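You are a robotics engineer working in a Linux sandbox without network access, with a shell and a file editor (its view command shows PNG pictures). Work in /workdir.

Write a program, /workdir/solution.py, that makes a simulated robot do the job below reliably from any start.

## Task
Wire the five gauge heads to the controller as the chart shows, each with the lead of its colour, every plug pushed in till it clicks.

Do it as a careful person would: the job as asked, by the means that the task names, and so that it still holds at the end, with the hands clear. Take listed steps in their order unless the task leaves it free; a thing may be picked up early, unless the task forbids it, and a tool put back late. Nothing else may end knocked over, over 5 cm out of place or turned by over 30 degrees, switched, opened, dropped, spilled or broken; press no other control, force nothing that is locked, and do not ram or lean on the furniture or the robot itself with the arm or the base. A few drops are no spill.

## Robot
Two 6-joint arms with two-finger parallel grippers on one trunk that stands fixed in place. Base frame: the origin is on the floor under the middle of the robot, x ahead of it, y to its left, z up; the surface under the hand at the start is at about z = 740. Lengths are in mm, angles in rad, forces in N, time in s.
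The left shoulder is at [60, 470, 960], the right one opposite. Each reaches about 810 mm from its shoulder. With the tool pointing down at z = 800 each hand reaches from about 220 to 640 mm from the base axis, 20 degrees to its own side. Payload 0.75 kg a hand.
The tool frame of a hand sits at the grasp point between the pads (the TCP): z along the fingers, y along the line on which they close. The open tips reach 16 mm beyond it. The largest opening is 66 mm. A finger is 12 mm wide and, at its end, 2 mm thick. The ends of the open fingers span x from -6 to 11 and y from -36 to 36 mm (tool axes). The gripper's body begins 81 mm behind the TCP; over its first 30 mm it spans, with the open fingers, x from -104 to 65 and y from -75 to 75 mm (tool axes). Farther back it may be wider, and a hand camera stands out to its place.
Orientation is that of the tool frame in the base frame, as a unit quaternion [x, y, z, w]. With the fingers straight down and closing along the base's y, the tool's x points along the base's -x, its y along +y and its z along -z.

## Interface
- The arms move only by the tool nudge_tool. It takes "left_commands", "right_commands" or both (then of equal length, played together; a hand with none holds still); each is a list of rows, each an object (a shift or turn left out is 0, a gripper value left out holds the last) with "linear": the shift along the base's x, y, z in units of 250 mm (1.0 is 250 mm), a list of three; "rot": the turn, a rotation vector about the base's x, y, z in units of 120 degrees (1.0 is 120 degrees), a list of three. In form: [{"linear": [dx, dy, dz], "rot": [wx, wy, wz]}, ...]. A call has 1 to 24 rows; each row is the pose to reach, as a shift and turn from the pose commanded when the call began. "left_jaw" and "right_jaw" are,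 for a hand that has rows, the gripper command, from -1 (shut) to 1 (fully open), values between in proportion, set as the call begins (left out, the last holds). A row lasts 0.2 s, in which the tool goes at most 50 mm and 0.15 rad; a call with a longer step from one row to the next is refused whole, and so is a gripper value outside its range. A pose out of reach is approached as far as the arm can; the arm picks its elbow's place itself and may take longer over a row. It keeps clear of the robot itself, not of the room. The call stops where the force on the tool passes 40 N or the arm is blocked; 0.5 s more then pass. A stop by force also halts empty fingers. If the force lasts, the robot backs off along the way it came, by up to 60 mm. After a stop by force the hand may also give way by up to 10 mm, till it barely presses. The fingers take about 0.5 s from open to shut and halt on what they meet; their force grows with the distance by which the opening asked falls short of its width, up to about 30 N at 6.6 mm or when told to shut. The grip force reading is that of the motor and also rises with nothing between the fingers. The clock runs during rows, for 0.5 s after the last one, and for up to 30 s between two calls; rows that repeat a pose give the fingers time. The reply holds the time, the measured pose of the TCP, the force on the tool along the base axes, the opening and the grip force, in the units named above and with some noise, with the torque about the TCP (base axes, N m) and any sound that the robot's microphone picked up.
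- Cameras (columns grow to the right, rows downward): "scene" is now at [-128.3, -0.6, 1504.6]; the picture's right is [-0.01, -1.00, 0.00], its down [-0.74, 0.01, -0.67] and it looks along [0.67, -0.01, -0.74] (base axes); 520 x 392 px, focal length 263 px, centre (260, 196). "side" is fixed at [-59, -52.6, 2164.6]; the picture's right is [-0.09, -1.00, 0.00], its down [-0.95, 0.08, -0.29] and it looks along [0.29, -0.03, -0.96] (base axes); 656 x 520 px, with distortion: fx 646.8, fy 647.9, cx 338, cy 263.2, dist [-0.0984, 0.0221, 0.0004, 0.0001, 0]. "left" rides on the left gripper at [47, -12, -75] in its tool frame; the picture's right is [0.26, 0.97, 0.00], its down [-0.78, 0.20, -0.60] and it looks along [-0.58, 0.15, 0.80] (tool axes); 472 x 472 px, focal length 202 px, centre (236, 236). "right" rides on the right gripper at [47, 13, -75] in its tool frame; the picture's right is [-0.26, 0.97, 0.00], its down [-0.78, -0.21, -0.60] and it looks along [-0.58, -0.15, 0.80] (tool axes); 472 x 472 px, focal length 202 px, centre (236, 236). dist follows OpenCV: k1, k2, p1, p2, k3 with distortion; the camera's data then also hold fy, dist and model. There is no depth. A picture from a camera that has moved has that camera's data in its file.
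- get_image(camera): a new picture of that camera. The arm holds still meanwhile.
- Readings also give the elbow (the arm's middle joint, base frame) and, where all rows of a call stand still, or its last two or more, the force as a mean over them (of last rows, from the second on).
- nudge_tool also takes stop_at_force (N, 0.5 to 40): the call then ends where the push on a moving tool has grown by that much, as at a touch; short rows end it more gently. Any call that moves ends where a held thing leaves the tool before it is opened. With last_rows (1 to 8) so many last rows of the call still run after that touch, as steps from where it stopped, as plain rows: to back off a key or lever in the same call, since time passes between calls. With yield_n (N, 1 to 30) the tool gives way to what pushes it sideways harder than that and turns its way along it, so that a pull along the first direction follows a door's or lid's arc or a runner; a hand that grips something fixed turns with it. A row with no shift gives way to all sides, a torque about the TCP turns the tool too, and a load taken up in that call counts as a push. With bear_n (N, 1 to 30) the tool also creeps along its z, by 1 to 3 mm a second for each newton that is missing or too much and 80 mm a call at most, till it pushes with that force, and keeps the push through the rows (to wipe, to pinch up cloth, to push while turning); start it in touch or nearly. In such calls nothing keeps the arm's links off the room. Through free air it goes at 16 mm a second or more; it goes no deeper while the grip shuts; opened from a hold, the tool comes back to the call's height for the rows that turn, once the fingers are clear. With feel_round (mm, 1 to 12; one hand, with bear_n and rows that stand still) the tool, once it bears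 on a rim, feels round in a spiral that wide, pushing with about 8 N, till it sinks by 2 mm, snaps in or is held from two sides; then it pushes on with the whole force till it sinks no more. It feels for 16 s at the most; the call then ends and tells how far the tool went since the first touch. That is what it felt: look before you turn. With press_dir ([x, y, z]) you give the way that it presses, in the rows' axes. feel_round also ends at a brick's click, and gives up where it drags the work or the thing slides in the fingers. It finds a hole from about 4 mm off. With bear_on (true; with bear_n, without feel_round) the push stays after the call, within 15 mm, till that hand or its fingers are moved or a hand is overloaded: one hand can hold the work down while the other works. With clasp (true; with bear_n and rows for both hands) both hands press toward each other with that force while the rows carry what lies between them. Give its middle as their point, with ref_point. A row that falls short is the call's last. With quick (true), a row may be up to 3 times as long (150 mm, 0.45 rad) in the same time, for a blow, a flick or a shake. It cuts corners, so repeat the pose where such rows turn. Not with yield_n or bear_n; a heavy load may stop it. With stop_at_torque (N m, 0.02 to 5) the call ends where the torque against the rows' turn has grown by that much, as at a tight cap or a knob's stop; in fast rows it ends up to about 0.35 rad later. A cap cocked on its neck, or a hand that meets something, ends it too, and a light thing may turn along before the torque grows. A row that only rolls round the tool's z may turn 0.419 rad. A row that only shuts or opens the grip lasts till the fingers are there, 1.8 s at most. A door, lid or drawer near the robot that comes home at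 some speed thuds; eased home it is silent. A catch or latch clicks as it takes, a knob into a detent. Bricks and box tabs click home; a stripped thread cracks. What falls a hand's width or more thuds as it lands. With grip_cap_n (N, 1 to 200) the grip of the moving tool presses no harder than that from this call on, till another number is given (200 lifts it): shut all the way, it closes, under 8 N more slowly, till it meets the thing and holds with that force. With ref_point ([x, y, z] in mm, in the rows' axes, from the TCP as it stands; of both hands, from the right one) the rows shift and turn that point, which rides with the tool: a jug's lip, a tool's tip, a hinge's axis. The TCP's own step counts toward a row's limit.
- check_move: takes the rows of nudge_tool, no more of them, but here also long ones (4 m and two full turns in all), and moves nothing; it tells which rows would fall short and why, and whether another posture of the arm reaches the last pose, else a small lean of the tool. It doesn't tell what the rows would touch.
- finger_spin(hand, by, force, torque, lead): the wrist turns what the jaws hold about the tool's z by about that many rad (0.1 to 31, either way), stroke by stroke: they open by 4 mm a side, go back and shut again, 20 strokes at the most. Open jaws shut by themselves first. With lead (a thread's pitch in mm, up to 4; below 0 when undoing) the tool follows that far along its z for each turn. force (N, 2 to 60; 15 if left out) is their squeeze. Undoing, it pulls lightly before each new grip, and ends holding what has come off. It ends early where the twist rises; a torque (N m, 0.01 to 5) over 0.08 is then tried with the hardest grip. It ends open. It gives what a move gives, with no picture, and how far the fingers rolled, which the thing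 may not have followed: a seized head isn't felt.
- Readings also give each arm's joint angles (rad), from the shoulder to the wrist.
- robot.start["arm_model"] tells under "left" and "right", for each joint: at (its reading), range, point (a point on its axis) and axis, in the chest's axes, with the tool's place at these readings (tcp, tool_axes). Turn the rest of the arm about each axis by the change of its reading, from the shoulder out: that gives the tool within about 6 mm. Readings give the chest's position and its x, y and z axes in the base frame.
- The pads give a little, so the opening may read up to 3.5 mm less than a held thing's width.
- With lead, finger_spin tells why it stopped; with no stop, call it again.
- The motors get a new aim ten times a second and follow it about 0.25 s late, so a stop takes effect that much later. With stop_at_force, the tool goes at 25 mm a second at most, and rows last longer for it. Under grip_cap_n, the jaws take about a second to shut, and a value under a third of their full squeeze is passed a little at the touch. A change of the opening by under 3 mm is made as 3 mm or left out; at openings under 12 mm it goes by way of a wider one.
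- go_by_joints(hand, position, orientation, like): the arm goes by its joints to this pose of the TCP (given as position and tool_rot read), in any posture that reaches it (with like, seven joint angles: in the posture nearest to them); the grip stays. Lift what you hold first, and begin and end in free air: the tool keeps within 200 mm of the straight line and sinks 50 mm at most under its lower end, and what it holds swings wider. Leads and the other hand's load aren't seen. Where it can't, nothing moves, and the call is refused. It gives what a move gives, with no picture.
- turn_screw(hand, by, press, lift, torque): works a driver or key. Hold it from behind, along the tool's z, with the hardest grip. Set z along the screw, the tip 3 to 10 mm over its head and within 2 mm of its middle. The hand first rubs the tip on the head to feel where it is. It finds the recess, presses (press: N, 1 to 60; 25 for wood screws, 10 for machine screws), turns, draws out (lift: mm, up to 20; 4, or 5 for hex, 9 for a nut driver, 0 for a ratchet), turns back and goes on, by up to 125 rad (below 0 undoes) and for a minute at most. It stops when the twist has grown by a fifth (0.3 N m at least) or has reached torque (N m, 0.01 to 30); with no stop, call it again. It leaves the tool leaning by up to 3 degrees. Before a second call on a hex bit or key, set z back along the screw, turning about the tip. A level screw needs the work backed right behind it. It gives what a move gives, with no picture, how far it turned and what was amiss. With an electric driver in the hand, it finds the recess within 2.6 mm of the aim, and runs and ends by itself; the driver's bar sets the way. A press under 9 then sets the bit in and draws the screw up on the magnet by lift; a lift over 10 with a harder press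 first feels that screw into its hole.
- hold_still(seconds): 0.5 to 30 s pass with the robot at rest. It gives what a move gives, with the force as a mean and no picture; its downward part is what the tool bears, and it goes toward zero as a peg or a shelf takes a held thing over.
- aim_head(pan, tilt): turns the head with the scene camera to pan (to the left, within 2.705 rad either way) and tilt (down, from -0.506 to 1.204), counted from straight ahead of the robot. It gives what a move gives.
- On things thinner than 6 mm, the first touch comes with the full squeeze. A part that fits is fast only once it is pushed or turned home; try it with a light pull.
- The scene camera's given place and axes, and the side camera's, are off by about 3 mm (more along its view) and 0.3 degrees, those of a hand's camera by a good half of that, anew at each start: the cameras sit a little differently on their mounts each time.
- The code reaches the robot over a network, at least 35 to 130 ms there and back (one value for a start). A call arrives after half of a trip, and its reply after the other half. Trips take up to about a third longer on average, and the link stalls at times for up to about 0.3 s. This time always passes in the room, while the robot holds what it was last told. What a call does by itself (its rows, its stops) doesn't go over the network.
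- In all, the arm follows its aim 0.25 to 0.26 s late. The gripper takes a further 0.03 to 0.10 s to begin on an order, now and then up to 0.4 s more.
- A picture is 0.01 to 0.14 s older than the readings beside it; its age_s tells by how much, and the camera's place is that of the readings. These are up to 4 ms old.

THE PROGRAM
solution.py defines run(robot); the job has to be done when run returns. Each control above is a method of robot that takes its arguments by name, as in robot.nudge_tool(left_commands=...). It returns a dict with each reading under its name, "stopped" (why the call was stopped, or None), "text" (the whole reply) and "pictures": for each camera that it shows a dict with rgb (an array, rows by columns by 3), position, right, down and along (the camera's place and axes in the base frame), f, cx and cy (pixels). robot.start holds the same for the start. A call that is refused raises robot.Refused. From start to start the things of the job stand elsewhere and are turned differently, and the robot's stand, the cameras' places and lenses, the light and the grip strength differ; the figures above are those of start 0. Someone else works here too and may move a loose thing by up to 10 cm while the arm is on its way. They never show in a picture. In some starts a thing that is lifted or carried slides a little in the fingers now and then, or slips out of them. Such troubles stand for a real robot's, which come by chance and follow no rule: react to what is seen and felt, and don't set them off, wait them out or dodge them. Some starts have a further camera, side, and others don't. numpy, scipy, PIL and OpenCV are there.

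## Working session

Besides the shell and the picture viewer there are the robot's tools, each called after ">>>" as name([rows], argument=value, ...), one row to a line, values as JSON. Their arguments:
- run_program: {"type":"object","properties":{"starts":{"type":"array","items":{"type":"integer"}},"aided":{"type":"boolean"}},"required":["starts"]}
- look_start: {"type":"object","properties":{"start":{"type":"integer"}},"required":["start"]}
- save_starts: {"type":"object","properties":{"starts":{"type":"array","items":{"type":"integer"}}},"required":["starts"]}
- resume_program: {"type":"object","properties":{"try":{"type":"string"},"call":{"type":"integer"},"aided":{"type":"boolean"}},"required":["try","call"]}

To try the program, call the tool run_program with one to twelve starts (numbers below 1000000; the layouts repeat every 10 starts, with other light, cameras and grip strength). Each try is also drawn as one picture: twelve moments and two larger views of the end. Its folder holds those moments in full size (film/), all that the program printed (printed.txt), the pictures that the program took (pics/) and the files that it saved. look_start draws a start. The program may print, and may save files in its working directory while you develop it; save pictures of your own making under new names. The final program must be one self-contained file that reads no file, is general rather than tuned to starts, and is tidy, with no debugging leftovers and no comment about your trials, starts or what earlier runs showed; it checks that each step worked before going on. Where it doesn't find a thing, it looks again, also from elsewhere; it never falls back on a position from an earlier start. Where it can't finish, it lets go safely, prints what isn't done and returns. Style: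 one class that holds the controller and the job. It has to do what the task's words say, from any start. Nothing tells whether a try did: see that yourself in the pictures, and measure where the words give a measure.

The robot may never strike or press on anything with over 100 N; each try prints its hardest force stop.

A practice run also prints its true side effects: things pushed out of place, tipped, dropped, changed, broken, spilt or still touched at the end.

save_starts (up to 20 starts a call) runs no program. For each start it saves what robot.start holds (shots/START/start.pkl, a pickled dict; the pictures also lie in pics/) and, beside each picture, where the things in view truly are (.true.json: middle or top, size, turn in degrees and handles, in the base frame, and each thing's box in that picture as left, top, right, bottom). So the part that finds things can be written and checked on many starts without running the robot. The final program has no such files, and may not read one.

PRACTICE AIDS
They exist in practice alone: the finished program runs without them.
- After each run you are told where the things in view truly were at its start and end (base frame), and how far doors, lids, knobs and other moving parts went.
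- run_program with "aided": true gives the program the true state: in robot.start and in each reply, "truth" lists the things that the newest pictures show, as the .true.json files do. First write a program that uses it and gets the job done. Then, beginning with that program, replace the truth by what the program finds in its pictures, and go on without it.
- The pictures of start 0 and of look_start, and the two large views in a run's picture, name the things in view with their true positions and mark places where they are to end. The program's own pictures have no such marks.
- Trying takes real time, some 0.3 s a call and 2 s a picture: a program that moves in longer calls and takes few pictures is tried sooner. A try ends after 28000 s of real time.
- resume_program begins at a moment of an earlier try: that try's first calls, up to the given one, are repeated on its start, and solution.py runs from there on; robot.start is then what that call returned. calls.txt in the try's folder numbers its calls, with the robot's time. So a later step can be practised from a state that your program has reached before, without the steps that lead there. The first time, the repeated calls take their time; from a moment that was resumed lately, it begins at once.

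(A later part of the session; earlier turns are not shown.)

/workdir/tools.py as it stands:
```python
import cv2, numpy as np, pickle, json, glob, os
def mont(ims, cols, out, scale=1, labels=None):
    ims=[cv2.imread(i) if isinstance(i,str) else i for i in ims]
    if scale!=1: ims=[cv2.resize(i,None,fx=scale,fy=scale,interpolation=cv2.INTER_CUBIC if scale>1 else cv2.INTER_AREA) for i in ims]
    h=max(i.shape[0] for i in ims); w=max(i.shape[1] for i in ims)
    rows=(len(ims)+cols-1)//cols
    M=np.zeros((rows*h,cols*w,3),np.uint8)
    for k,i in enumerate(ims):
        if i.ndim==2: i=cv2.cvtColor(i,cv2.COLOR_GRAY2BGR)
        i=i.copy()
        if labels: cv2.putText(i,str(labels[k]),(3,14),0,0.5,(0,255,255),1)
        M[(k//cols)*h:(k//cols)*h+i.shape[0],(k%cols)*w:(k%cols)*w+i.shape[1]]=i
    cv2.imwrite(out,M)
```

```bash
cd /workdir; for s in 2 9; do echo == $s; grep -v "rig \(left\|right\)" runs/012_start$s/log.txt | tail -42 | cut -c1-230; done; echo; tail -12 runs/012_start6/log.txt | cut -c1-200
```

```text
== 2
[122 t131 r283] MISSED
[127 t136 r299] held q0.87 tip [ 5.   0.4 -1.5] tilt 32.2 yaxis [ 0.02  1.   -0.02] w 14.9
[130 t139 r307] held q0.96 tip [ 4.7  0.4 -1.7] tilt 31.0 yaxis [ 0.01  1.   -0.03] w 14.9
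[130 t139 r307] push [0.  1.8]
[131 t140 r310]     tip [-21.18   0.71   2.2 ] F [-11.5, 11.4, 3.5] lag [ 22. -21.  20. -57.  -3.  58.]
[132 t141 r313]     tip [-16.77  -0.06   1.64] F [-10.9, 11.9, 3.3] lag [ -5.  -6. -15.   8.  -4. -15.]
[133 t142 r315]     tip [-13.55   1.07   1.37] F [-11.3, 11.7, 3.7] lag [ -1.  -4. -17.  -2.  -2.  -1.]
[134 t143 r317]     tip [-10.03  -0.07   1.54] F [-12.2, 13.6, 3.0] lag [  0.  -5. -15.  -8.   0.   7.]
[135 t144 r320]     tip [-7.83 -1.25  1.12] F [-11.9, 13.4, 3.0] lag [ -0.  -8. -12. -11.   1.  10.]
[136 t144 r322]     tip [-6.08 -0.76  1.88] F [-11.5, 13.0, 2.3] lag [ -2.  -9.  -9. -11.  -4.   7.]
[137 t145 r324]     tip [-5.05  0.26  1.99] F [-12.1, 10.8, 4.5] lag [ -2.  -8.  -9. -10.  -6.   4.]
[138 t146 r326]     tip [-1.91 -0.32  1.48] F [-13.7, 12.8, 2.3] lag [ -5.  -8. -11.  -5.  -6.   2.]
[139 t147 r328]     tip [-1.37 -0.55  1.44] F [-17.1, 14.8, 2.7] lag [ -6.  -6. -13.  -9.  -6.   3.]
[140 t148 r330]     tip [-0.27 -0.73  1.48] F [-15.9, 11.1, 3.7] lag [-13. -10. -15.  -9.  -6.   0.]
[141 t148 r331]     tip [ 0.14 -0.71  1.47] F [-19.4, 13.2, 4.4] lag [-14.  -9. -17.  -8.  -5.  -4.]
[142 t149 r334]     tip [ 2.68 -0.2   1.52] F [-13.9, 6.5, 2.5] lag [-18. -13. -17. -14.  -4.   6.]
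[143 t150 r336]     tip [ 3.22 -0.39  1.51] F [-23.9, 14.1, 7.0] lag [-21.  -7. -23. -12.  -6.  -1.]
[144 t151 r338]     tip [ 3.82 -0.8   1.36] F [-26.4, 15.0, 4.1] lag [-29. -10. -24. -17.  -7.  -3.]
[145 t152 r340]     tip [ 4.29 -0.89  1.37] F [-28.5, 11.5, 3.1] lag [-37. -13. -28. -19.  -8.  -2.]
[146 t152 r342]     tip [ 5.25 -0.97  1.41] F [-29.8, 11.3, 3.3] lag [-44. -17. -25. -30. -12.   2.]
[147 t153 r344]     tip [ 6.   -0.77  1.42] F [-29.9, 11.3, 3.1] lag [-45. -16. -27. -25. -11.  -4.]
[148 t154 r346] STOP stopped (left hand): the force on the tool passed its limit at 40 N (the readings are from after the stop); the commanded pose is now the measured one
[148 t154 r346] HEARD snap
[148 t154 r346]     tip [ 9.1  -0.17  1.9 ] F [4.6, -2.8, 0.7] lag [-49. -21. -25. -31. -13.   6.]
[148 t154 r346] CLICKED
[150 t156 r350] grip left 27 -> 26.7 at [497.8 112.1 810.4] F [2.6, -3.0, -1.3]
[151 t158 r352] Traceback (most recent call last):
  File "solution.py", line 1219, in run
    try: w.run()
         ~~~~~^^
  File "solution.py", line 1128, in run
    self.wire(colour, chart[colour])
    ~~~~~~~~~^^^^^^^^^^^^^^^^^^^^^^^
  File "solution.py", line 1205, in wire
    super().wire(*a); s.say('SEATED',s.seated); s.look('scene'); s.save()
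    ~~~~~~~~~~~~^^^^
  File "solution.py", line 1109, in wire
    self.loose.remove(plug)
    ~~~~~~~~~~~~~~~~~^^^^^^
ValueError: The truth value of an array with more than one element is ambiguous. Use a.any() or a.all()

[151 t158 r352] END {'C': 'yellow'}
== 9
[104 t114 r244] held q0.92 tip [ 3.1 -0.  -3.3] tilt 27.6 yaxis [-0.    1.    0.04] w 14.9
[107 t117 r252] held q0.77 tip [ 3.5  0.1 -3.4] tilt 28.4 yaxis [-0.01  1.    0.02] w 14.9
[107 t117 r252] push [0.  0.5]
[108 t118 r255]     tip [-20.93   0.53   1.19] F [-9.7, 7.7, 5.2] lag [ 17. -22.  -1.  15.  25. -16.]
[109 t119 r258]     tip [-17.47   0.64  -0.58] F [-10.5, 7.6, 3.9] lag [ -3.  -4. -14.  -3.  -6.  -2.]
[110 t120 r260]     tip [-13.06  -1.55   0.27] F [-11.5, 7.7, 3.7] lag [ -4.  -6. -10.  -4.  -5.  -1.]
[111 t121 r263]     tip [-10.42   0.38   0.09] F [-10.9, 8.5, 3.5] lag [ -3.  -6. -12.  -3.  -3.  -3.]
[112 t122 r266]     tip [-7.31 -0.36  0.98] F [-11.2, 9.6, 2.6] lag [ -1.  -5. -11.  -7.  -0.   2.]
[113 t122 r269]     tip [-6.26 -0.83  1.11] F [-11.2, 8.6, 3.0] lag [ -2.  -3. -13.  -7.   4.   1.]
[114 t123 r272]     tip [-4.74  0.16 -0.35] F [-9.8, 8.5, 4.0] lag [ -1.  -5. -15.  -3.   7.  -5.]
[115 t124 r274]     tip [-4.17 -0.21  0.21] F [-10.9, 9.0, 2.0] lag [ -2.  -5. -15.  -1.   7.  -5.]
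[116 t125 r276]     tip [-0.88 -0.37  0.36] F [-13.2, 8.5, 2.5] lag [ -3.  -4. -17.  -2.   7.  -2.]
[117 t126 r279]     tip [ 0.08 -0.83  0.06] F [-15.3, 10.0, 3.7] lag [ -5.  -4. -16.  -4.   4.  -3.]
[118 t126 r281]     tip [ 0.46 -0.64  0.04] F [-15.2, 8.5, 4.3] lag [ -6.  -3. -18.  -3.   4.  -4.]
[119 t127 r283]     tip [ 1.74 -0.67  0.14] F [-18.2, 10.1, 3.7] lag [-10.  -8. -18. -11.   0.   3.]
[120 t128 r286]     tip [ 3.79 -0.48  0.26] F [-16.2, 8.8, 2.9] lag [ -9.  -8. -16.  -9.  -0.  -0.]
[121 t129 r288]     tip [ 4.7  -0.75  0.11] F [-20.2, 10.3, 4.8] lag [-11.  -6. -18. -11.  -1.  -2.]
[122 t129 r290]     tip [ 5.11 -0.76  0.04] F [-21.2, 10.2, 5.1] lag [-12.  -6. -18. -12.  -3.  -3.]
[123 t130 r291]     tip [ 5.41 -0.76  0.14] F [-23.1, 9.2, 4.4] lag [-18.  -9. -21. -16.  -7.   3.]
[124 t131 r293]     tip [ 5.79 -0.7   0.17] F [-24.6, 10.2, 4.9] lag [-24. -12. -26. -17.  -7.  -0.]
[125 t132 r295]     tip [ 6.55 -0.66  0.22] F [-26.7, 7.1, 3.0] lag [-28. -15. -28. -26.  -7.   7.]
[126 t133 r298] HEARD snap
[126 t133 r298]     tip [10.28 -0.36  0.43] F [-26.9, 9.1, -2.5] lag [-31. -23. -26. -14.  -7.  -2.]
[127 t133 r300]     tip [10.45 -0.35  0.31] F [-33.5, 11.0, 1.3] lag [-35. -19. -33. -16. -10.  -6.]
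[127 t133 r300] CLICKED
[129 t136 r306] grip left 27 -> 26.7 at [492.9 211.  806.4] F [0.0, 0.0, 0.0]
[130 t137 r307] Traceback (most recent call last):
  File "solution.py", line 1219, in run
    try: w.run()
         ~~~~~^^
  File "solution.py", line 1128, in run
    self.wire(colour, chart[colour])
    ~~~~~~~~~^^^^^^^^^^^^^^^^^^^^^^^
  File "solution.py", line 1205, in wire
    super().wire(*a); s.say('SEATED',s.seated); s.look('scene'); s.save()
    ~~~~~~~~~~~~^^^^
  File "solution.py", line 1109, in wire
    self.loose.remove(plug)
    ~~~~~~~~~~~~~~~~~^^^^^^
ValueError: The truth value of an array with more than one element is ambiguous. Use a.any() or a.all()

[130 t137 r307] END {'C': 'yellow'}

  File "solution.py", line 1128, in run
    self.wire(colour, chart[colour])
    ~~~~~~~~~^^^^^^^^^^^^^^^^^^^^^^^
  File "solution.py", line 1205, in wire
    super().wire(*a); s.say('SEATED',s.seated); s.look('scene'); s.save()
    ~~~~~~~~~~~~^^^^
  File "solution.py", line 1109, in wire
    self.loose.remove(plug)
    ~~~~~~~~~~~~~~~~~^^^^^^
ValueError: The truth value of an array with more than one element is ambiguous. Use a.any() or a.all()

[508 t618 r1340] END {'D': 'green', 'CH5': 'green', 'C': 'yellow', 'CH2': 'red'}
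```

```bash
cd /workdir; grep -v "rig \(left\|right\)\|    tip\|survey\|rig NOT" runs/012_start3/log.txt | cut -c1-200
```

```text
[20 t23 r40] TRAVEL FAILED left [441.7   1.  850. ] [-120.   15. -180.] None
[40 t52 r90] RIG [ 516.7  -161.63  794.84   -0.  ] sag [ 0.24  1.02 -1.45 -0.44]
[40 t52 r90] left [-0.41 -0.14  0.19  2.37 -0.63  0.48] [-0.98  2.18 -0.34] [-0.03 -0.   -0.02] [-0.5   1.42  0.36]
[40 t52 r90] right [-0.25  0.27 -0.38  0.74  0.94 -3.37] [ 0.92 -0.53 -0.59] [-0.1   0.12 -0.01] [ 0.35 -1.35 -0.29]
[64 t78 r138] PLAN yellow CH1 [ 416.2 -436.4  747. ] [-94.   0.   0.] right direct tilt 35 lean 0 (np.int64(4), 0) flip False cost 1.7 room 19.8
[68 t85 r148] close q1.00 [ 416.2 -439.1  747.8] [-94.2   0.    0.7] truth [(array([ 416.2, -436.4,  747. ]), 266.0, 90, [740.0, 754.0])]
[71 t89 r153] grip right 0 -> 14.9 at [ 416.5 -434.   759.3] F [-10.7, -5.0, 9.6]
[74 t92 r162] held q0.96 tip [ 3.9  0.1 -1.5] tilt 35.3 yaxis [-0.  1.  0.] w 14.9
[78 t98 r189] held q0.92 tip [ 3.7  0.2 -1.1] tilt 34.6 yaxis [-0.02  1.   -0.02] w 14.9
[81 t100 r198] held q0.62 tip [ 5.4 -0.1 -2. ] tilt 35.1 yaxis [-0.01  1.   -0.  ] w 14.9
[81 t100 r198] push [0.  0.5]
[98 t115 r240] HEARD snap
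[99 t116 r241] CLICKED
[101 t118 r246] grip right 27 -> 26.7 at [497.5 -76.  807.9] F [-3.2, -4.1, 0.2]
[106 t126 r259] PLAN yellow C [499.8 195.6 747. ] [32.  0.  0.] left direct tilt 35 lean -7 (np.int64(-3), 0) flip False cost 5.6 room 9.8
[110 t132 r267] close q1.00 [501.9 195.3 748.4] [31.7  0.4  0. ] truth [(array([499.8, 195.6, 747. ]), 32.0, 90, [740.0, 754.0])]
[116 t139 r280] grip left 0 -> 14.9 at [491.7 189.5 761.2] F [-11.2, 8.3, 10.0]
[119 t142 r291] held q0.97 tip [-4.5  0.4 -0.4] tilt 34.0 yaxis [-0.  1. -0.] w 14.9
[124 t148 r311] held q0.96 tip [-4.6  0.4 -0.2] tilt 33.8 yaxis [ 0.    1.   -0.01] w 14.9
[127 t150 r322] held q0.70 tip [-4.1  0.3 -0.6] tilt 37.6 yaxis [ 0.03  1.   -0.03] w 14.9
[127 t150 r322] push [0.  0.5]
[138 t160 r349] MISSED
[143 t165 r364] held q0.82 tip [-4.3  0.3 -0.4] tilt 35.5 yaxis [ 0.01  1.   -0.  ] w 14.9
[146 t168 r373] held q0.91 tip [-4.6  0.3 -0.2] tilt 35.3 yaxis [0.01 1.   0.  ] w 14.9
[146 t168 r373] push [0.  0.5]
[164 t183 r419] HEARD snap
[165 t184 r421] CLICKED
[167 t186 r425] grip left 27 -> 26.7 at [488.    9.2 808.2] F [3.6, -4.2, -0.9]
[168 t188 r427] SEATED {'CH1': 'yellow', 'C': 'yellow'}
[239 t267 r538] PLAN red CH2 [ 436.3 -547.4  747. ] [-96.   0.   0.] right direct tilt 35 lean 0 (np.int64(4), 0) flip False cost 0.8 room 42.1
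[243 t275 r550] close q0.98 [ 436.3 -548.9  747.6] [-95.9   0.4   0.6] truth [(array([ 436.3, -547.4,  747. ]), 264.0, 90, [740.0, 754.0])]
[247 t280 r555] grip right 0 -> 14.9 at [ 435.6 -542.6  759.1] F [6.3, 2.9, -0.3]
[250 t283 r561] held q0.90 tip [ 0.6  0.4 -0.6] tilt 33.3 yaxis [-0.03  1.   -0.01] w 14.9
[254 t290 r588] held q0.79 tip [ 2.7  0.1 -1.4] tilt 33.1 yaxis [-0.03  1.    0.  ] w 14.9
[257 t292 r597] held q0.80 tip [ 3.1 -0.  -1.5] tilt 32.7 yaxis [-0.04  1.   -0.  ] w 14.9
[257 t292 r597] push [0.  0.5]
[273 t306 r646] HEARD snap
[274 t307 r649] STOP stopped (right hand): the force on the tool passed its limit at 40 N (the readings are from after the stop); the commanded pose is now the measured one
[274 t307 r649] CLICKED
[276 t309 r654] grip right 27 -> 26.7 at [ 495.7 -119.5  807.7] F [1.1, 1.5, -0.6]
[284 t320 r673] PLAN red A [502.6  93.9 747. ] [25.  0.  0.] left direct tilt 35 lean -7 (np.int64(-3), 0) flip False cost 7.5 room 7.1
[288 t326 r681] close q1.00 [505.2  93.  748.5] [24.6  1.  -0.2] truth [(array([502.6,  93.9, 747. ]), 25.0, 90, [740.0, 754.0])]
[294 t332 r691] grip left 0 -> 14.9 at [493.4  88.5 760.5] F [2.5, -6.8, 0.6]
[297 t335 r702] held q0.93 tip [-4.5  0.1  0.5] tilt 37.1 yaxis [ 0.01  1.   -0.01] w 14.9
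[301 t339 r718] held q0.89 tip [-3.8  0.4  0.3] tilt 37.7 yaxis [-0.01  1.   -0.  ] w 14.9
[304 t341 r726] held q0.79 tip [-4.1  0.3  0.5] tilt 37.0 yaxis [-0.02  1.    0.01] w 14.9
[304 t341 r726] push [0.  0.5]
[323 t357 r776] HEARD snap
[324 t358 r778] CLICKED
[326 t360 r783] grip left 27 -> 26.7 at [489.6 147.8 809.5] F [2.3, -4.4, -2.1]
[327 t362 r785] SEATED {'CH1': 'yellow', 'C': 'yellow', 'CH2': 'red', 'A': 'red'}
[335 t370 r800] PLAN white CH3 [404.8 214.4 747. ] [85.  0.  0.] left move tilt 10 lean 0 (np.int64(4), 0) flip False cost 8.6 room 33.6
[342 t380 r816] close q0.94 [407.  214.1 748.2] [84.5 -0.2 -1.3] truth [(array([404.8, 214.4, 747. ]), 85.0, 90, [740.0, 754.0])]
[349 t389 r829] grip left 0 -> 14.9 at [405.6 215.7 760.4] F [12.8, -11.1, -1.8]
[352 t392 r841] held q0.83 tip [ 3.   0.4 -3.6] tilt 9.9 yaxis [-0.    1.   -0.02] w 14.9
[352 t392 r842] PLACE [400.  80. 747.] [60.  0.  0.] 0.2s
[356 t397 r867] grip left 30 -> 29.8 at [400.7  79.5 760.1] F [-10.8, 14.7, 4.9]
[364 t407 r886] PLAN white CH3 [398.2  85.1 747. ] [46.  0.  0.] right direct tilt 35 lean 0 (np.int64(4), 0) flip False cost 0.3 room 52.6
[368 t415 r897] close q0.74 [400.2  84.8 751.6] [46.5 -4.5 -2.4] truth [(array([398.2,  85.1, 748. ]), 46.0, 85, [739.0, 757.0])]
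[371 t418 r904] grip right 0 -> 14.9 at [396.1  81.1 763.7] F [-9.1, -15.9, 5.7]
[374 t421 r916] held q0.91 tip [ 3.5 -0.4  1.2] tilt 36.4 yaxis [-0.    1.    0.01] w 14.9
[378 t426 r938] held q0.90 tip [ 3.3 -0.5  1.1] tilt 36.4 yaxis [0.01 1.   0.02] w 14.9
[381 t429 r945] held q0.99 tip [ 2.8 -0.1  2.1] tilt 38.4 yaxis [-0.01  1.   -0.  ] w 14.9
[381 t429 r945] push [0.  0.5]
[398 t443 r990] HEARD snap
[399 t444 r992] CLICKED
[401 t446 r996] grip right 27 -> 26.7 at [ 495.2 -160.9  810.1] F [0.7, 0.2, -2.2]
[405 t452 r1006] PLAN white E [ 290.6 -402.4  747. ] [-81.   0.   0.] right direct tilt 21 lean 0 (np.int64(4), 0) flip False cost 3.7 room 30.6
[409 t458 r1016] close q1.00 [ 291.6 -403.9  747.4] [-80.9  -0.3   0.9] truth [(array([ 290.6, -402.4,  747. ]), -81.0, 90, [740.0, 754.0])]
[415 t465 r1036] grip right 0 -> 14.9 at [ 292.3 -402.1  762. ] F [5.4, 2.9, 0.4]
[418 t468 r1048] held q0.99 tip [ 3.3 -0.3 -1.1] tilt 19.6 yaxis [ 0.03  1.   -0.01] w 14.9
[422 t473 r1067] held q0.98 tip [ 3.4 -0.3 -1. ] tilt 19.3 yaxis [ 0.02  1.   -0.01] w 14.9
[425 t476 r1074] held q0.96 tip [ 2.8 -0.2 -0.5] tilt 17.0 yaxis [ 0.02  1.   -0.03] w 14.9
[425 t476 r1074] push [0.  0.5]
[445 t493 r1121] STOP stopped (right hand): the force on the tool passed its limit at 40 N (the readings are from after the stop); the commanded pose is now the measured one
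[445 t493 r1121] MISSED
[450 t498 r1137] held q0.94 tip [ 3.4 -0.2 -1.2] tilt 17.9 yaxis [ 0.01  1.   -0.01] w 14.9
[453 t500 r1145] held q0.98 tip [ 3.5 -0.2 -1.2] tilt 18.3 yaxis [ 0.  1. -0.] w 14.9
[453 t500 r1145] push [0.  0.5]
[471 t515 r1187] HEARD snap
[472 t516 r1189] CLICKED
[474 t518 r1193] grip right 27 -> 26.7 at [ 501.1 -401.1  809.9] F [8.6, 1.1, -0.7]
[475 t520 r1196] SEATED {'CH1': 'yellow', 'C': 'yellow', 'CH2': 'red', 'A': 'red', 'CH3': 'white', 'E': 'white'}
[482 t526 r1209] PLAN green D [ 392.7 -358.4  747. ] [-83.   0.   0.] right direct tilt 21 lean 0 (np.int64(4), 3) flip False cost 4.4 room 52.1
[487 t535 r1222] close q0.91 [ 394.5 -360.3  747.2] [-82.8  -1.1   1. ] truth [(array([ 392.7, -358.4,  747. ]), -83.0, 90, [740.0, 754.0])]
[490 t539 r1231] grip right 0 -> 14.9 at [ 394.2 -358.6  762.7] F [0.3, 0.6, 5.3]
[493 t542 r1241] held q0.94 tip [2.7 0.1 1. ] tilt 20.2 yaxis [-0.01  1.   -0.  ] w 14.9
[497 t547 r1265] held q0.99 tip [ 3.6 -0.2  0.1] tilt 23.4 yaxis [-0.01  1.    0.01] w 14.9
[500 t550 r1275] held q0.99 tip [ 2.8 -0.   0.9] tilt 20.6 yaxis [-0.01  1.   -0.01] w 14.9
[500 t550 r1275] push [0.  0.5]
[518 t565 r1321] HEARD snap
[519 t566 r1322] CLICKED
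[521 t568 r1326] grip right 27 -> 26.7 at [ 499.4 -331.2  811.4] F [1.3, 1.0, -1.6]
[526 t575 r1339] PLAN green CH5 [332.1 137.4 747. ] [93.  0.  0.] right direct tilt 35 lean 0 (np.int64(4), 3) flip False cost 6.3 room 79.7
[531 t584 r1354] close q0.89 [333.6 137.2 746.6] [92.7 -0.2  0.4] truth [(array([332.1, 137.4, 747. ]), 93.0, 90, [740.0, 754.0])]
[534 t588 r1361] grip right 0 -> 14.9 at [334.5 133.2 761.8] F [-12.7, -19.9, 5.6]
[537 t590 r1372] held q0.93 tip [2.5 0.3 3.1] tilt 33.8 yaxis [-0.01  1.    0.01] w 14.9
[542 t598 r1406] held q0.95 tip [ 4.8 -0.1  1.8] tilt 34.9 yaxis [-0.01  1.   -0.  ] w 14.9
[545 t601 r1413] held q0.86 tip [4.  0.1 2.3] tilt 34.1 yaxis [-0.    1.   -0.01] w 14.9
[545 t601 r1413] push [0.  0.5]
[565 t618 r1464] HEARD snap
[566 t618 r1466] CLICKED
[568 t620 r1471] grip right 27 -> 26.7 at [ 498.2 -245.3  810.6] F [1.0, 1.5, -1.1]
[569 t622 r1473] SEATED {'CH1': 'yellow', 'C': 'yellow', 'CH2': 'red', 'A': 'red', 'CH3': 'white', 'E': 'white', 'D': 'green', 'CH5': 'green'}
[576 t630 r1488] PLAN blue CH4 [ 275.9 -459.4  747. ] [-87.   0.   0.] right direct tilt 28 lean 0 (np.int64(4), 0) flip False cost 0.4 room 19.5
[581 t640 r1502] close q1.00 [ 277.1 -460.4  748.6] [-87.9   4.7  -0.4] truth [(array([ 275.9, -459.4,  747. ]), -87.0, 90, [740.0, 754.0])]
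[587 t646 r1513] grip right 0 -> 14.9 at [ 277.3 -455.7  760. ] F [7.6, 3.7, -3.1]
[590 t649 r1523] held q0.99 tip [ 1.   0.1 -0.9] tilt 27.7 yaxis [ 0.  1. -0.] w 14.9
[594 t655 r1543] held q0.96 tip [ 2.2 -0.1 -1.6] tilt 29.5 yaxis [-0.01  1.    0.01] w 14.9
[597 t657 r1551] held q1.00 tip [ 1.1  0.  -1. ] tilt 27.9 yaxis [-0.01  1.   -0.01] w 14.9
[597 t657 r1551] push [0.  0.5]
[615 t673 r1599] HEARD snap
[616 t674 r1602] CLICKED
[618 t676 r1607] grip right 27 -> 26.7 at [ 496.7 -203.2  808.4] F [2.1, 3.4, 0.0]
[623 t683 r1619] PLAN blue B [243.3 105.5 747. ] [74.  0.  0.] left move tilt 10 lean 14 (np.int64(4), 0) flip False cost 13.7 room 14.3
[630 t691 r1634] close q0.87 [245.6 106.1 745.3] [73.8 -2.   0.5] truth [(array([243.3, 105.5, 747. ]), 74.0, 90, [740.0, 754.0])]
[633 t695 r1640] grip left 0 -> 14.9 at [249.2 106.8 761.1] F [-3.5, 8.4, 5.5]
[636 t698 r1652] held q0.91 tip [ 4.6  0.3 -1.9] tilt 8.0 yaxis [0.01 1.   0.04] w 14.9
[636 t698 r1652] PLACE [350. 200. 747.] [30.  0.  0.] 0.2s
[640 t704 r1678] grip left 30 -> 29.8 at [352.  202.9 760.7] F [-3.0, 4.1, 4.6]
[644 t709 r1687] PLAN blue B [346.4 206.  747. ] [52.  0.  0.] left direct tilt 35 lean 0 (np.int64(4), 0) flip False cost 0.9 room 62.2
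[648 t716 r1697] close q0.97 [348.8 205.4 748. ] [52.3  2.8  0.3] truth [(array([346.4, 206. , 747. ]), 52.0, 90, [740.0, 754.0])]
[651 t719 r1703] grip left 0 -> 14.9 at [346.4 201.4 759.3] F [-6.1, 5.2, 8.6]
[654 t722 r1714] held q0.93 tip [ 1.3 -0.1 -0.1] tilt 33.8 yaxis [-0.  1.  0.] w 14.9
[658 t727 r1733] held q0.99 tip [ 3.1  0.4 -0.9] tilt 34.8 yaxis [-0.01  1.    0.01] w 14.9
[661 t729 r1741] held q0.97 tip [ 3.1  0.5 -0.9] tilt 34.7 yaxis [-0.01  1.    0.02] w 14.9
[661 t729 r1741] push [0.  0.5]
[683 t748 r1797] HEARD snap
[684 t749 r1799] STOP stopped (left hand): the force on the tool passed its limit at 40 N (the readings are from after the stop); the commanded pose is now the measured one
[684 t749 r1799] CLICKED
[686 t751 r1803] grip left 27 -> 26.7 at [497.6  78.1 809.3] F [-6.3, 6.9, 1.0]
[687 t752 r1805] SEATED {'CH1': 'yellow', 'C': 'yellow', 'CH2': 'red', 'A': 'red', 'CH3': 'white', 'E': 'white', 'D': 'green', 'CH5': 'green', 'CH4': 'blue', 'B': 'blue'}
[690 t756 r1813] END {'CH1': 'yellow', 'C': 'yellow', 'CH2': 'red', 'A': 'red', 'CH3': 'white', 'E': 'white', 'D': 'green', 'CH5': 'green', 'CH4': 'blue', 'B': 'blue'}
```

```bash
cd /workdir; grep -v "rig \(left\|right\)\|    tip\|rig NOT\|held q\|^  \|push \[" runs/012_start6/log.txt | cut -c1-190 | awk '/survey/{n++; if(n>12){c++; next}} {if(c){print "   ..."c" surveys"; c=0}; print}'
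```

```text
[42 t50 r90] RIG [511.33  -9.5  795.21  -0.  ] sag [ 0.19  0.86 -0.52  1.19]
[42 t50 r90] left [ 0.14  0.53 -0.22 -0.48  1.64  0.59] [-2.4   1.3   1.26] [-0.05 -0.03 -0.01] [-0.2  -0.16  0.67]
[42 t50 r90] right [-0.17 -0.07  0.15  1.    1.76 -3.44] [-1.9   0.32  1.85] [-0.1   0.33 -0.03] [ 0.38  0.03 -0.76]
[45 t54 r98] survey right [ 451. -404.  909.] 0.1s y(486,-371,-85|1.00) g(407,-299,-95|1.00)
[48 t58 r103] survey right [ 458. -138.  902.] 0.2s y(486,-371,-85|1.00) g(407,-299,-95|1.00)
[51 t60 r109] survey right [ 386. -128.  935.] 0.1s y(486,-371,-85|1.00) r(350,-161,-89|1.00) b(253,-325,-86|1.00) g(407,-299,-95|1.00) w(214,-263,-80|1.00)
[54 t64 r115] survey right [ 387. -407.  940.] 0.1s r(350,-161,-89|1.00) g(407,-299,-95|1.00) b(253,-325,-86|1.00) y(486,-371,-85|1.00) w(214,-263,-80|1.00)
[57 t66 r120] survey left [450. 402. 903.] 0.1s r(350,-161,-89|1.00) g(407,-299,-95|1.00) b(253,-325,-86|1.00) y(486,-371,-85|1.00) w(214,-263,-80|1.00) y(437,174,96|1.00)
[60 t69 r126] survey left [458. 142. 909.] 0.2s r(350,-161,-89|1.00) g(407,-299,-95|1.00) b(253,-325,-86|1.00) y(486,-371,-85|1.00) w(214,-263,-80|1.00) y(437,174,96|1.00) g(496,232,93|1.00)
[63 t72 r131] survey left [385. 128. 936.] 0.1s r(350,-161,-89|1.00) g(407,-299,-95|1.00) b(253,-325,-86|1.00) y(486,-371,-85|1.00) w(214,-263,-80|1.00) g(496,232,93|1.00) r(337,386,91|1.00)
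[66 t75 r137] survey left [387. 410. 945.] 0.1s r(350,-161,-89|1.00) g(407,-299,-95|1.00) b(253,-325,-86|1.00) y(486,-371,-85|1.00) w(214,-263,-80|1.00) g(496,232,93|1.00) y(437,174,96|1.00)
[66 t75 r138] PLAN green D [ 407.2 -299.4  747. ] [-95.   0.   0.] right direct tilt 35 lean 0 (np.int64(4), 0) flip False cost 0.2 room 21.3
[70 t82 r148] close q0.87 [ 402.7 -298.7  749.5] [-94.6  -0.4   0.5] truth [(array([ 407.2, -299.4,  747. ]), 265.0, 90, [740.0, 754.0])]
[77 t90 r161] grip right 0 -> 15.0 at [ 404.8 -293.2  762.8] F [5.8, 5.4, -0.6]
[106 t116 r240] HEARD snap
[107 t117 r241] CLICKED
[109 t119 r245] grip right 27 -> 26.8 at [ 488.  -178.8  809.7] F [1.6, 2.3, 0.4]
[114 t127 r258] survey left [453. 138. 904.] 0.1s y(437,174,96|1.00) g(497,230,85|1.00)
[114 t127 r258] PLAN green CH5 [496.8 230.4 747. ] [85.  0.  0.] left move tilt 10 lean -28 (np.int64(4), 0) flip False cost 21.5 room 3.0
[117 t130 r262] survey left [387. 129. 933.] 0.1s g(497,230,85|1.00) r(337,386,91|1.00) b(222,220,90|1.00) y(437,174,96|1.00) w(264,269,82|1.00)
[121 t137 r275] close q0.98 [491.7 231.6 748. ] [84.9 -1.   0.2] truth [(array([496.8, 230.4, 747. ]), 85.0, 90, [740.0, 754.0])]
[125 t142 r282] grip left 0 -> 16.6 at [484.1 232.9 764.1] F [10.2, -9.1, 0.8]
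[128 t144 r291] PLACE [400. 100. 747.] [60.  0.  0.] 0.2s
[133 t152 r322] grip left 30 -> 30.1 at [404.4 103.1 765.8] F [-4.4, 4.8, 4.5]
[137 t157 r333] survey left [456. 141. 906.] 0.1s y(435,170,87|1.00) g(416,125,92|1.00)
[137 t157 r333] PLAN green CH5 [416.1 125.4 747. ] [92.  0.  0.] right direct tilt 35 lean -7 (np.int64(-3), 3) flip False cost 12.5 room 24.9
[142 t165 r346] close q0.95 [410.  125.5 749.9] [90.9  7.1 -0.4] truth [(array([416.1, 125.4, 748. ]), 92.0, 86, [739.0, 757.0])]
[148 t173 r358] grip right 0 -> 15.1 at [409.2 113.6 765.3] F [-17.1, -21.7, 7.5]
[177 t200 r451] HEARD snap
[178 t200 r452] CLICKED
[180 t203 r457] grip right 27 -> 27.0 at [481.8 -92.5 813.7] F [4.0, 6.1, -0.5]
[181 t204 r459] SEATED {'D': 'green', 'CH5': 'green'}
[186 t211 r467] survey left [455. 139. 899.] 0.1s y(431,163,77|1.00)
   ...1 surveys
[190 t216 r474] PLAN yellow C [431.4 163.5 747. ] [77.  0.  0.] left direct tilt 35 lean 0 (np.int64(4), 0) flip False cost 1.1 room 15.7
[194 t223 r481] close q0.98 [427.6 164.  748.2] [77.1  0.1 -0.5] truth [(array([431.4, 163.5, 747. ]), 77.0, 90, [740.0, 754.0])]
[201 t230 r491] grip left 0 -> 14.8 at [426.1 161.1 758.1] F [14.1, -18.0, -1.1]
[229 t255 r559] HEARD snap
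[230 t256 r560] CLICKED
[232 t258 r564] grip left 27 -> 26.8 at [491.2 161.7 804.3] F [10.6, -9.6, -7.0]
   ...1 surveys
[237 t264 r574] PLAN yellow CH1 [ 454.9 -296.6  747. ] [-66.   0.   0.] right move tilt 10 lean 7 (np.int64(4), 0) flip False cost 9.0 room 14.7
   ...1 surveys
[244 t274 r589] close q0.88 [ 449.8 -295.4  750.9] [-65.7  -1.4   1.1] truth [(array([ 454.9, -296.6,  747. ]), -66.0, 90, [740.0, 754.0])]
[247 t277 r595] grip right 0 -> 15.1 at [ 449.7 -295.1  765.1] F [-6.3, -3.5, 4.8]
[250 t280 r605] PLACE [410. -40. 747.] [-30.   0.   0.] 0.2s
[254 t286 r635] grip right 30 -> 30.1 at [408.7 -40.2 765.5] F [-11.7, -15.5, 4.6]
   ...1 surveys
[258 t291 r646] PLAN yellow CH1 [428.4 -41.5 747. ] [11.  0.  0.] left direct tilt 35 lean -7 (np.int64(4), 0) flip False cost 3.5 room 40.5
[263 t300 r660] close q0.49 [413.8 -42.9 763.2] [11.3  5.1  3.2] truth [(array([428.4, -41.5, 751. ]), 11.0, 90, [740.0, 761.0])]
[269 t307 r671] grip left 0 -> 0.0 at [408.7 -43.4 778.2] F [1.1, -4.1, -4.5]
[270 t308 r673] grip left 25 -> 25.1 at [409.2 -43.8 778.4] F [6.1, -15.3, -5.8]
   ...1 surveys
[275 t317 r686] PLAN yellow CH1 [442.4 -51.2 747. ] [4. 0. 0.] left direct tilt 35 lean -7 (np.int64(-3), 0) flip False cost 4.5 room 29.9
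[280 t326 r699] close q0.49 [425.9 -51.1 763.1] [4.1 3.7 1.7] truth [(array([442.4, -51.2, 751. ]), 4.0, 90, [740.0, 761.0])]
[284 t331 r706] grip left 0 -> 0.0 at [413.2 -51.3 774.7] F [-10.0, 20.4, 5.2]
[285 t332 r709] grip left 25 -> 25.1 at [412.9 -51.5 774.6] F [-2.0, 4.5, 0.2]
   ...1 surveys
[290 t341 r723] PLAN yellow CH1 [442.4 -51.2 747. ] [4. 0. 0.] left direct tilt 35 lean -7 (np.int64(4), 3) flip False cost 5.1 room 24.6
[295 t350 r736] close q0.45 [426.4 -50.9 763.6] [3.8 0.6 2.8] truth [(array([442.4, -51.2, 751. ]), 4.0, 90, [740.0, 761.0])]
[303 t360 r752] grip left 0 -> 0.0 at [419.  -50.  778.2] F [2.0, -3.8, -6.8]
[304 t361 r754] grip left 25 -> 25.1 at [419.4 -50.1 778.9] F [6.0, -11.6, -7.0]
   ...1 surveys
[309 t370 r767] PLAN yellow CH1 [442.4 -51.2 747. ] [4. 0. 0.] left direct tilt 35 lean -7 (np.int64(-3), 3) flip False cost 6.3 room 29.9
[314 t379 r781] close q0.51 [427.4 -51.1 764.3] [ 4.2 10.1  0.9] truth [(array([442.4, -51.2, 751. ]), 4.0, 90, [740.0, 761.0])]
[322 t390 r797] grip left 0 -> 0.0 at [411.3 -47.  774.1] F [-5.6, 12.4, 4.2]
[323 t392 r800] grip left 25 -> 25.1 at [411.1 -47.2 774. ] F [-2.0, 6.2, 0.3]
   ...1 surveys
[328 t401 r815] PLAN yellow CH1 [442.4 -51.2 747. ] [4. 0. 0.] right move tilt 21 lean 0 (np.int64(10), 0) flip False cost 8.9 room 12.6
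   ...1 surveys
[335 t408 r827] close q0.37 [437.5 -51.1 751.5] [ 1.9 -3.6  7.8] truth [(array([442.4, -51.2, 751. ]), 4.0, 90, [740.0, 761.0])]
   ...1 surveys
[339 t412 r834] PLAN yellow CH1 [442.4 -51.2 747. ] [4. 0. 0.] left direct tilt 35 lean -7 (np.int64(4), 0) flip False cost 9.4 room 24.6
[344 t420 r848] close q0.46 [427.2 -51.  764. ] [4.  4.2 1.5] truth [(array([442.4, -51.2, 751. ]), 4.0, 90, [740.0, 761.0])]
[352 t431 r864] grip left 0 -> 0.0 at [419.7 -49.5 779.2] F [5.7, -12.8, -6.5]
[353 t432 r866] grip left 25 -> 25.1 at [420.4 -49.6 779.7] F [10.5, -21.3, -7.0]
   ...1 surveys
[358 t441 r880] PLAN yellow CH1 [443.4 -51.2 747. ] [4. 0. 0.] right move tilt 10 lean 0 (np.int64(-9), 0) flip False cost 9.9 room 17.7
   ...1 surveys
[365 t447 r891] close q0.38 [438.8 -51.7 751.4] [ 0.6 -5.6  7.7] truth [(array([443.4, -51.2, 751. ]), 4.0, 90, [740.0, 761.0])]
   ...1 surveys
[369 t451 r897] PLAN yellow CH1 [443.4 -51.2 747. ] [4. 0. 0.] left direct tilt 35 lean -7 (np.int64(-3), 0) flip False cost 10.6 room 29.1
[374 t460 r910] close q0.44 [429.4 -51.3 762.9] [4.6 9.9 3.1] truth [(array([443.4, -51.2, 751. ]), 4.0, 90, [740.0, 761.0])]
[377 t464 r917] grip left 0 -> 0.0 at [417.1 -52.5 777.3] F [-10.3, 23.6, 5.1]
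[378 t466 r919] grip left 25 -> 25.1 at [416.9 -52.7 777.4] F [-5.1, 10.8, 0.0]
   ...1 surveys
[383 t475 r933] PLAN yellow CH1 [443.4 -51.2 747. ] [4. 0. 0.] right move tilt 21 lean 0 (np.int64(10), 3) flip False cost 11.0 room 11.6
   ...1 surveys
[390 t482 r946] close q0.38 [436.  -50.3 757.4] [ 4.  -0.5  6.3] truth [(array([443.4, -51.2, 751. ]), 4.0, 90, [740.0, 761.0])]
   ...1 surveys
[394 t486 r954] PLAN yellow CH1 [443.4 -51.2 747. ] [4. 0. 0.] left direct tilt 35 lean -7 (np.int64(4), 3) flip False cost 11.2 room 23.9
[399 t495 r966] close q0.49 [428.3 -51.6 763.8] [4.2 4.8 3.3] truth [(array([443.4, -51.2, 751. ]), 4.0, 90, [740.0, 761.0])]
[404 t501 r976] grip left 0 -> 0.0 at [423.6 -52.4 780.2] F [-6.8, 16.9, 3.6]
[405 t503 r979] grip left 25 -> 25.1 at [424.5 -52.5 780.9] F [6.3, -12.1, -0.1]
   ...1 surveys
[410 t512 r993] PLAN yellow CH1 [443.4 -51.2 747. ] [4. 0. 0.] right move tilt 10 lean 0 (np.int64(-9), 3) flip False cost 11.6 room 18.9
   ...1 surveys
[417 t519 r1004] close q0.56 [434.8 -49.4 759.5] [ 4.4 -0.8 15.5] truth [(array([443.4, -51.2, 751. ]), 4.0, 90, [740.0, 761.0])]
[424 t527 r1017] grip right 0 -> 0.0 at [422.2 -49.4 778.4] F [4.5, 7.0, -4.5]
[425 t528 r1019] grip right 28 -> 28.1 at [421.9 -49.9 778.5] F [-0.1, 0.1, -3.8]
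   ...1 surveys
[429 t532 r1026] PLAN yellow CH1 [442.4 -49.2 747. ] [5. 0. 0.] left direct tilt 35 lean -7 (np.int64(-3), 3) flip False cost 12.2 room 30.8
[434 t540 r1041] close q0.47 [426.9 -50.1 763.8] [5.5 4.7 3.6] truth [(array([442.4, -49.2, 751. ]), 5.0, 90, [740.0, 761.0])]
[437 t544 r1046] grip left 0 -> 0.0 at [413.9 -50.7 779.9] F [-8.2, 20.4, 5.8]
[438 t546 r1049] grip left 25 -> 25.1 at [413.6 -50.8 779.9] F [4.5, -7.1, -1.1]
[439 t547 r1051] SEATED {'D': 'green', 'CH5': 'green', 'C': 'yellow'}
   ...2 surveys
[446 t556 r1068] PLAN red CH2 [ 348.7 -161.4  747. ] [-83.   0.   0.] left direct tilt 35 lean 7 (np.int64(4), 0) flip False cost 3.5 room 62.9
[451 t565 r1082] close q0.67 [ 343.4 -159.   748.6] [-83.7  -0.7   0. ] truth [(array([ 348.7, -161.4,  747. ]), -83.0, 90, [740.0, 754.0])]
[458 t573 r1116] grip left 0 -> 15.1 at [ 341.1 -154.3  759.5] F [1.8, -1.5, 6.2]
[478 t592 r1226] MISSED
[504 t614 r1330] HEARD snap
[505 t615 r1334] STOP stopped (left hand): the force on the tool passed its limit at 40 N (the readings are from after the stop); the commanded pose is now the measured one
[505 t615 r1334] CLICKED
[507 t617 r1337] grip left 27 -> 27.0 at [489.   32.3 807.6] F [-0.7, 0.7, -1.3]
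[508 t618 r1340] Traceback (most recent call last):
ValueError: The truth value of an array with more than one element is ambiguous. Use a.any() or a.all()

[508 t618 r1340] END {'D': 'green', 'CH5': 'green', 'C': 'yellow', 'CH2': 'red'}
```

View /workdir/runs/012_start3/film.png

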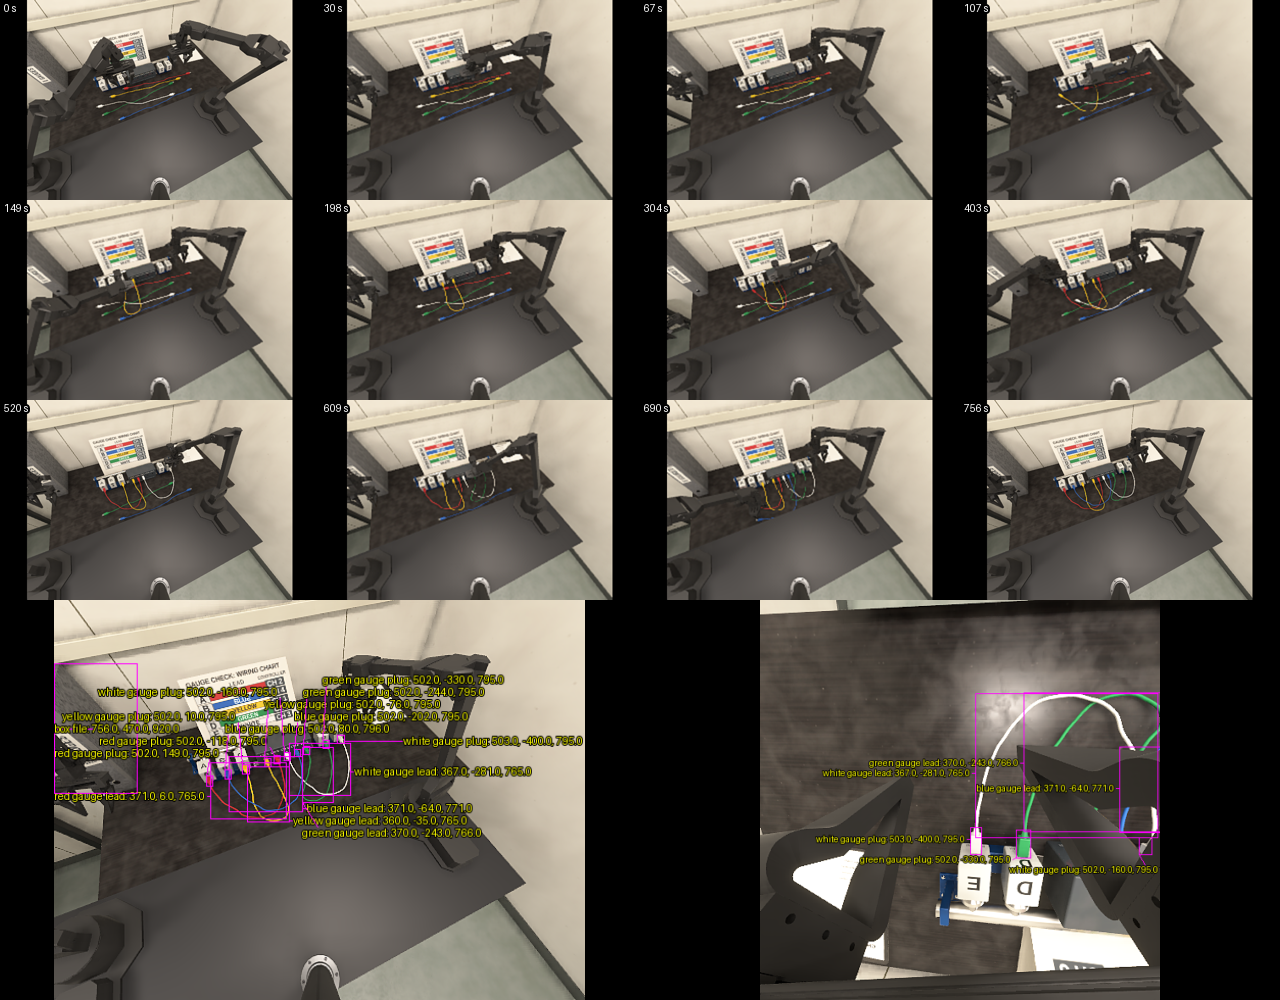

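```bash
cd /workdir; python - <<'E'
import pickle,sys
from core import *
D=pickle.load(open('runs/012_start6/dump.pkl','rb'))
print([(v.n,getattr(v,'kind','')[:1]) for v in D['views'] if 230<v.n<345])
E
python viewrun.py 012_start6 1.3 236 237 250 258 263 275 335
```

```text
[(237, 's'), (240, 's'), (244, 'c'), (250, 'h'), (258, 's'), (263, 'c'), (275, 's'), (280, 'c'), (290, 's'), (295, 'c'), (309, 's'), (314, 'c'), (328, 's'), (331, 's'), (335, 'c'), (339, 's'), (344, 'c')]
```

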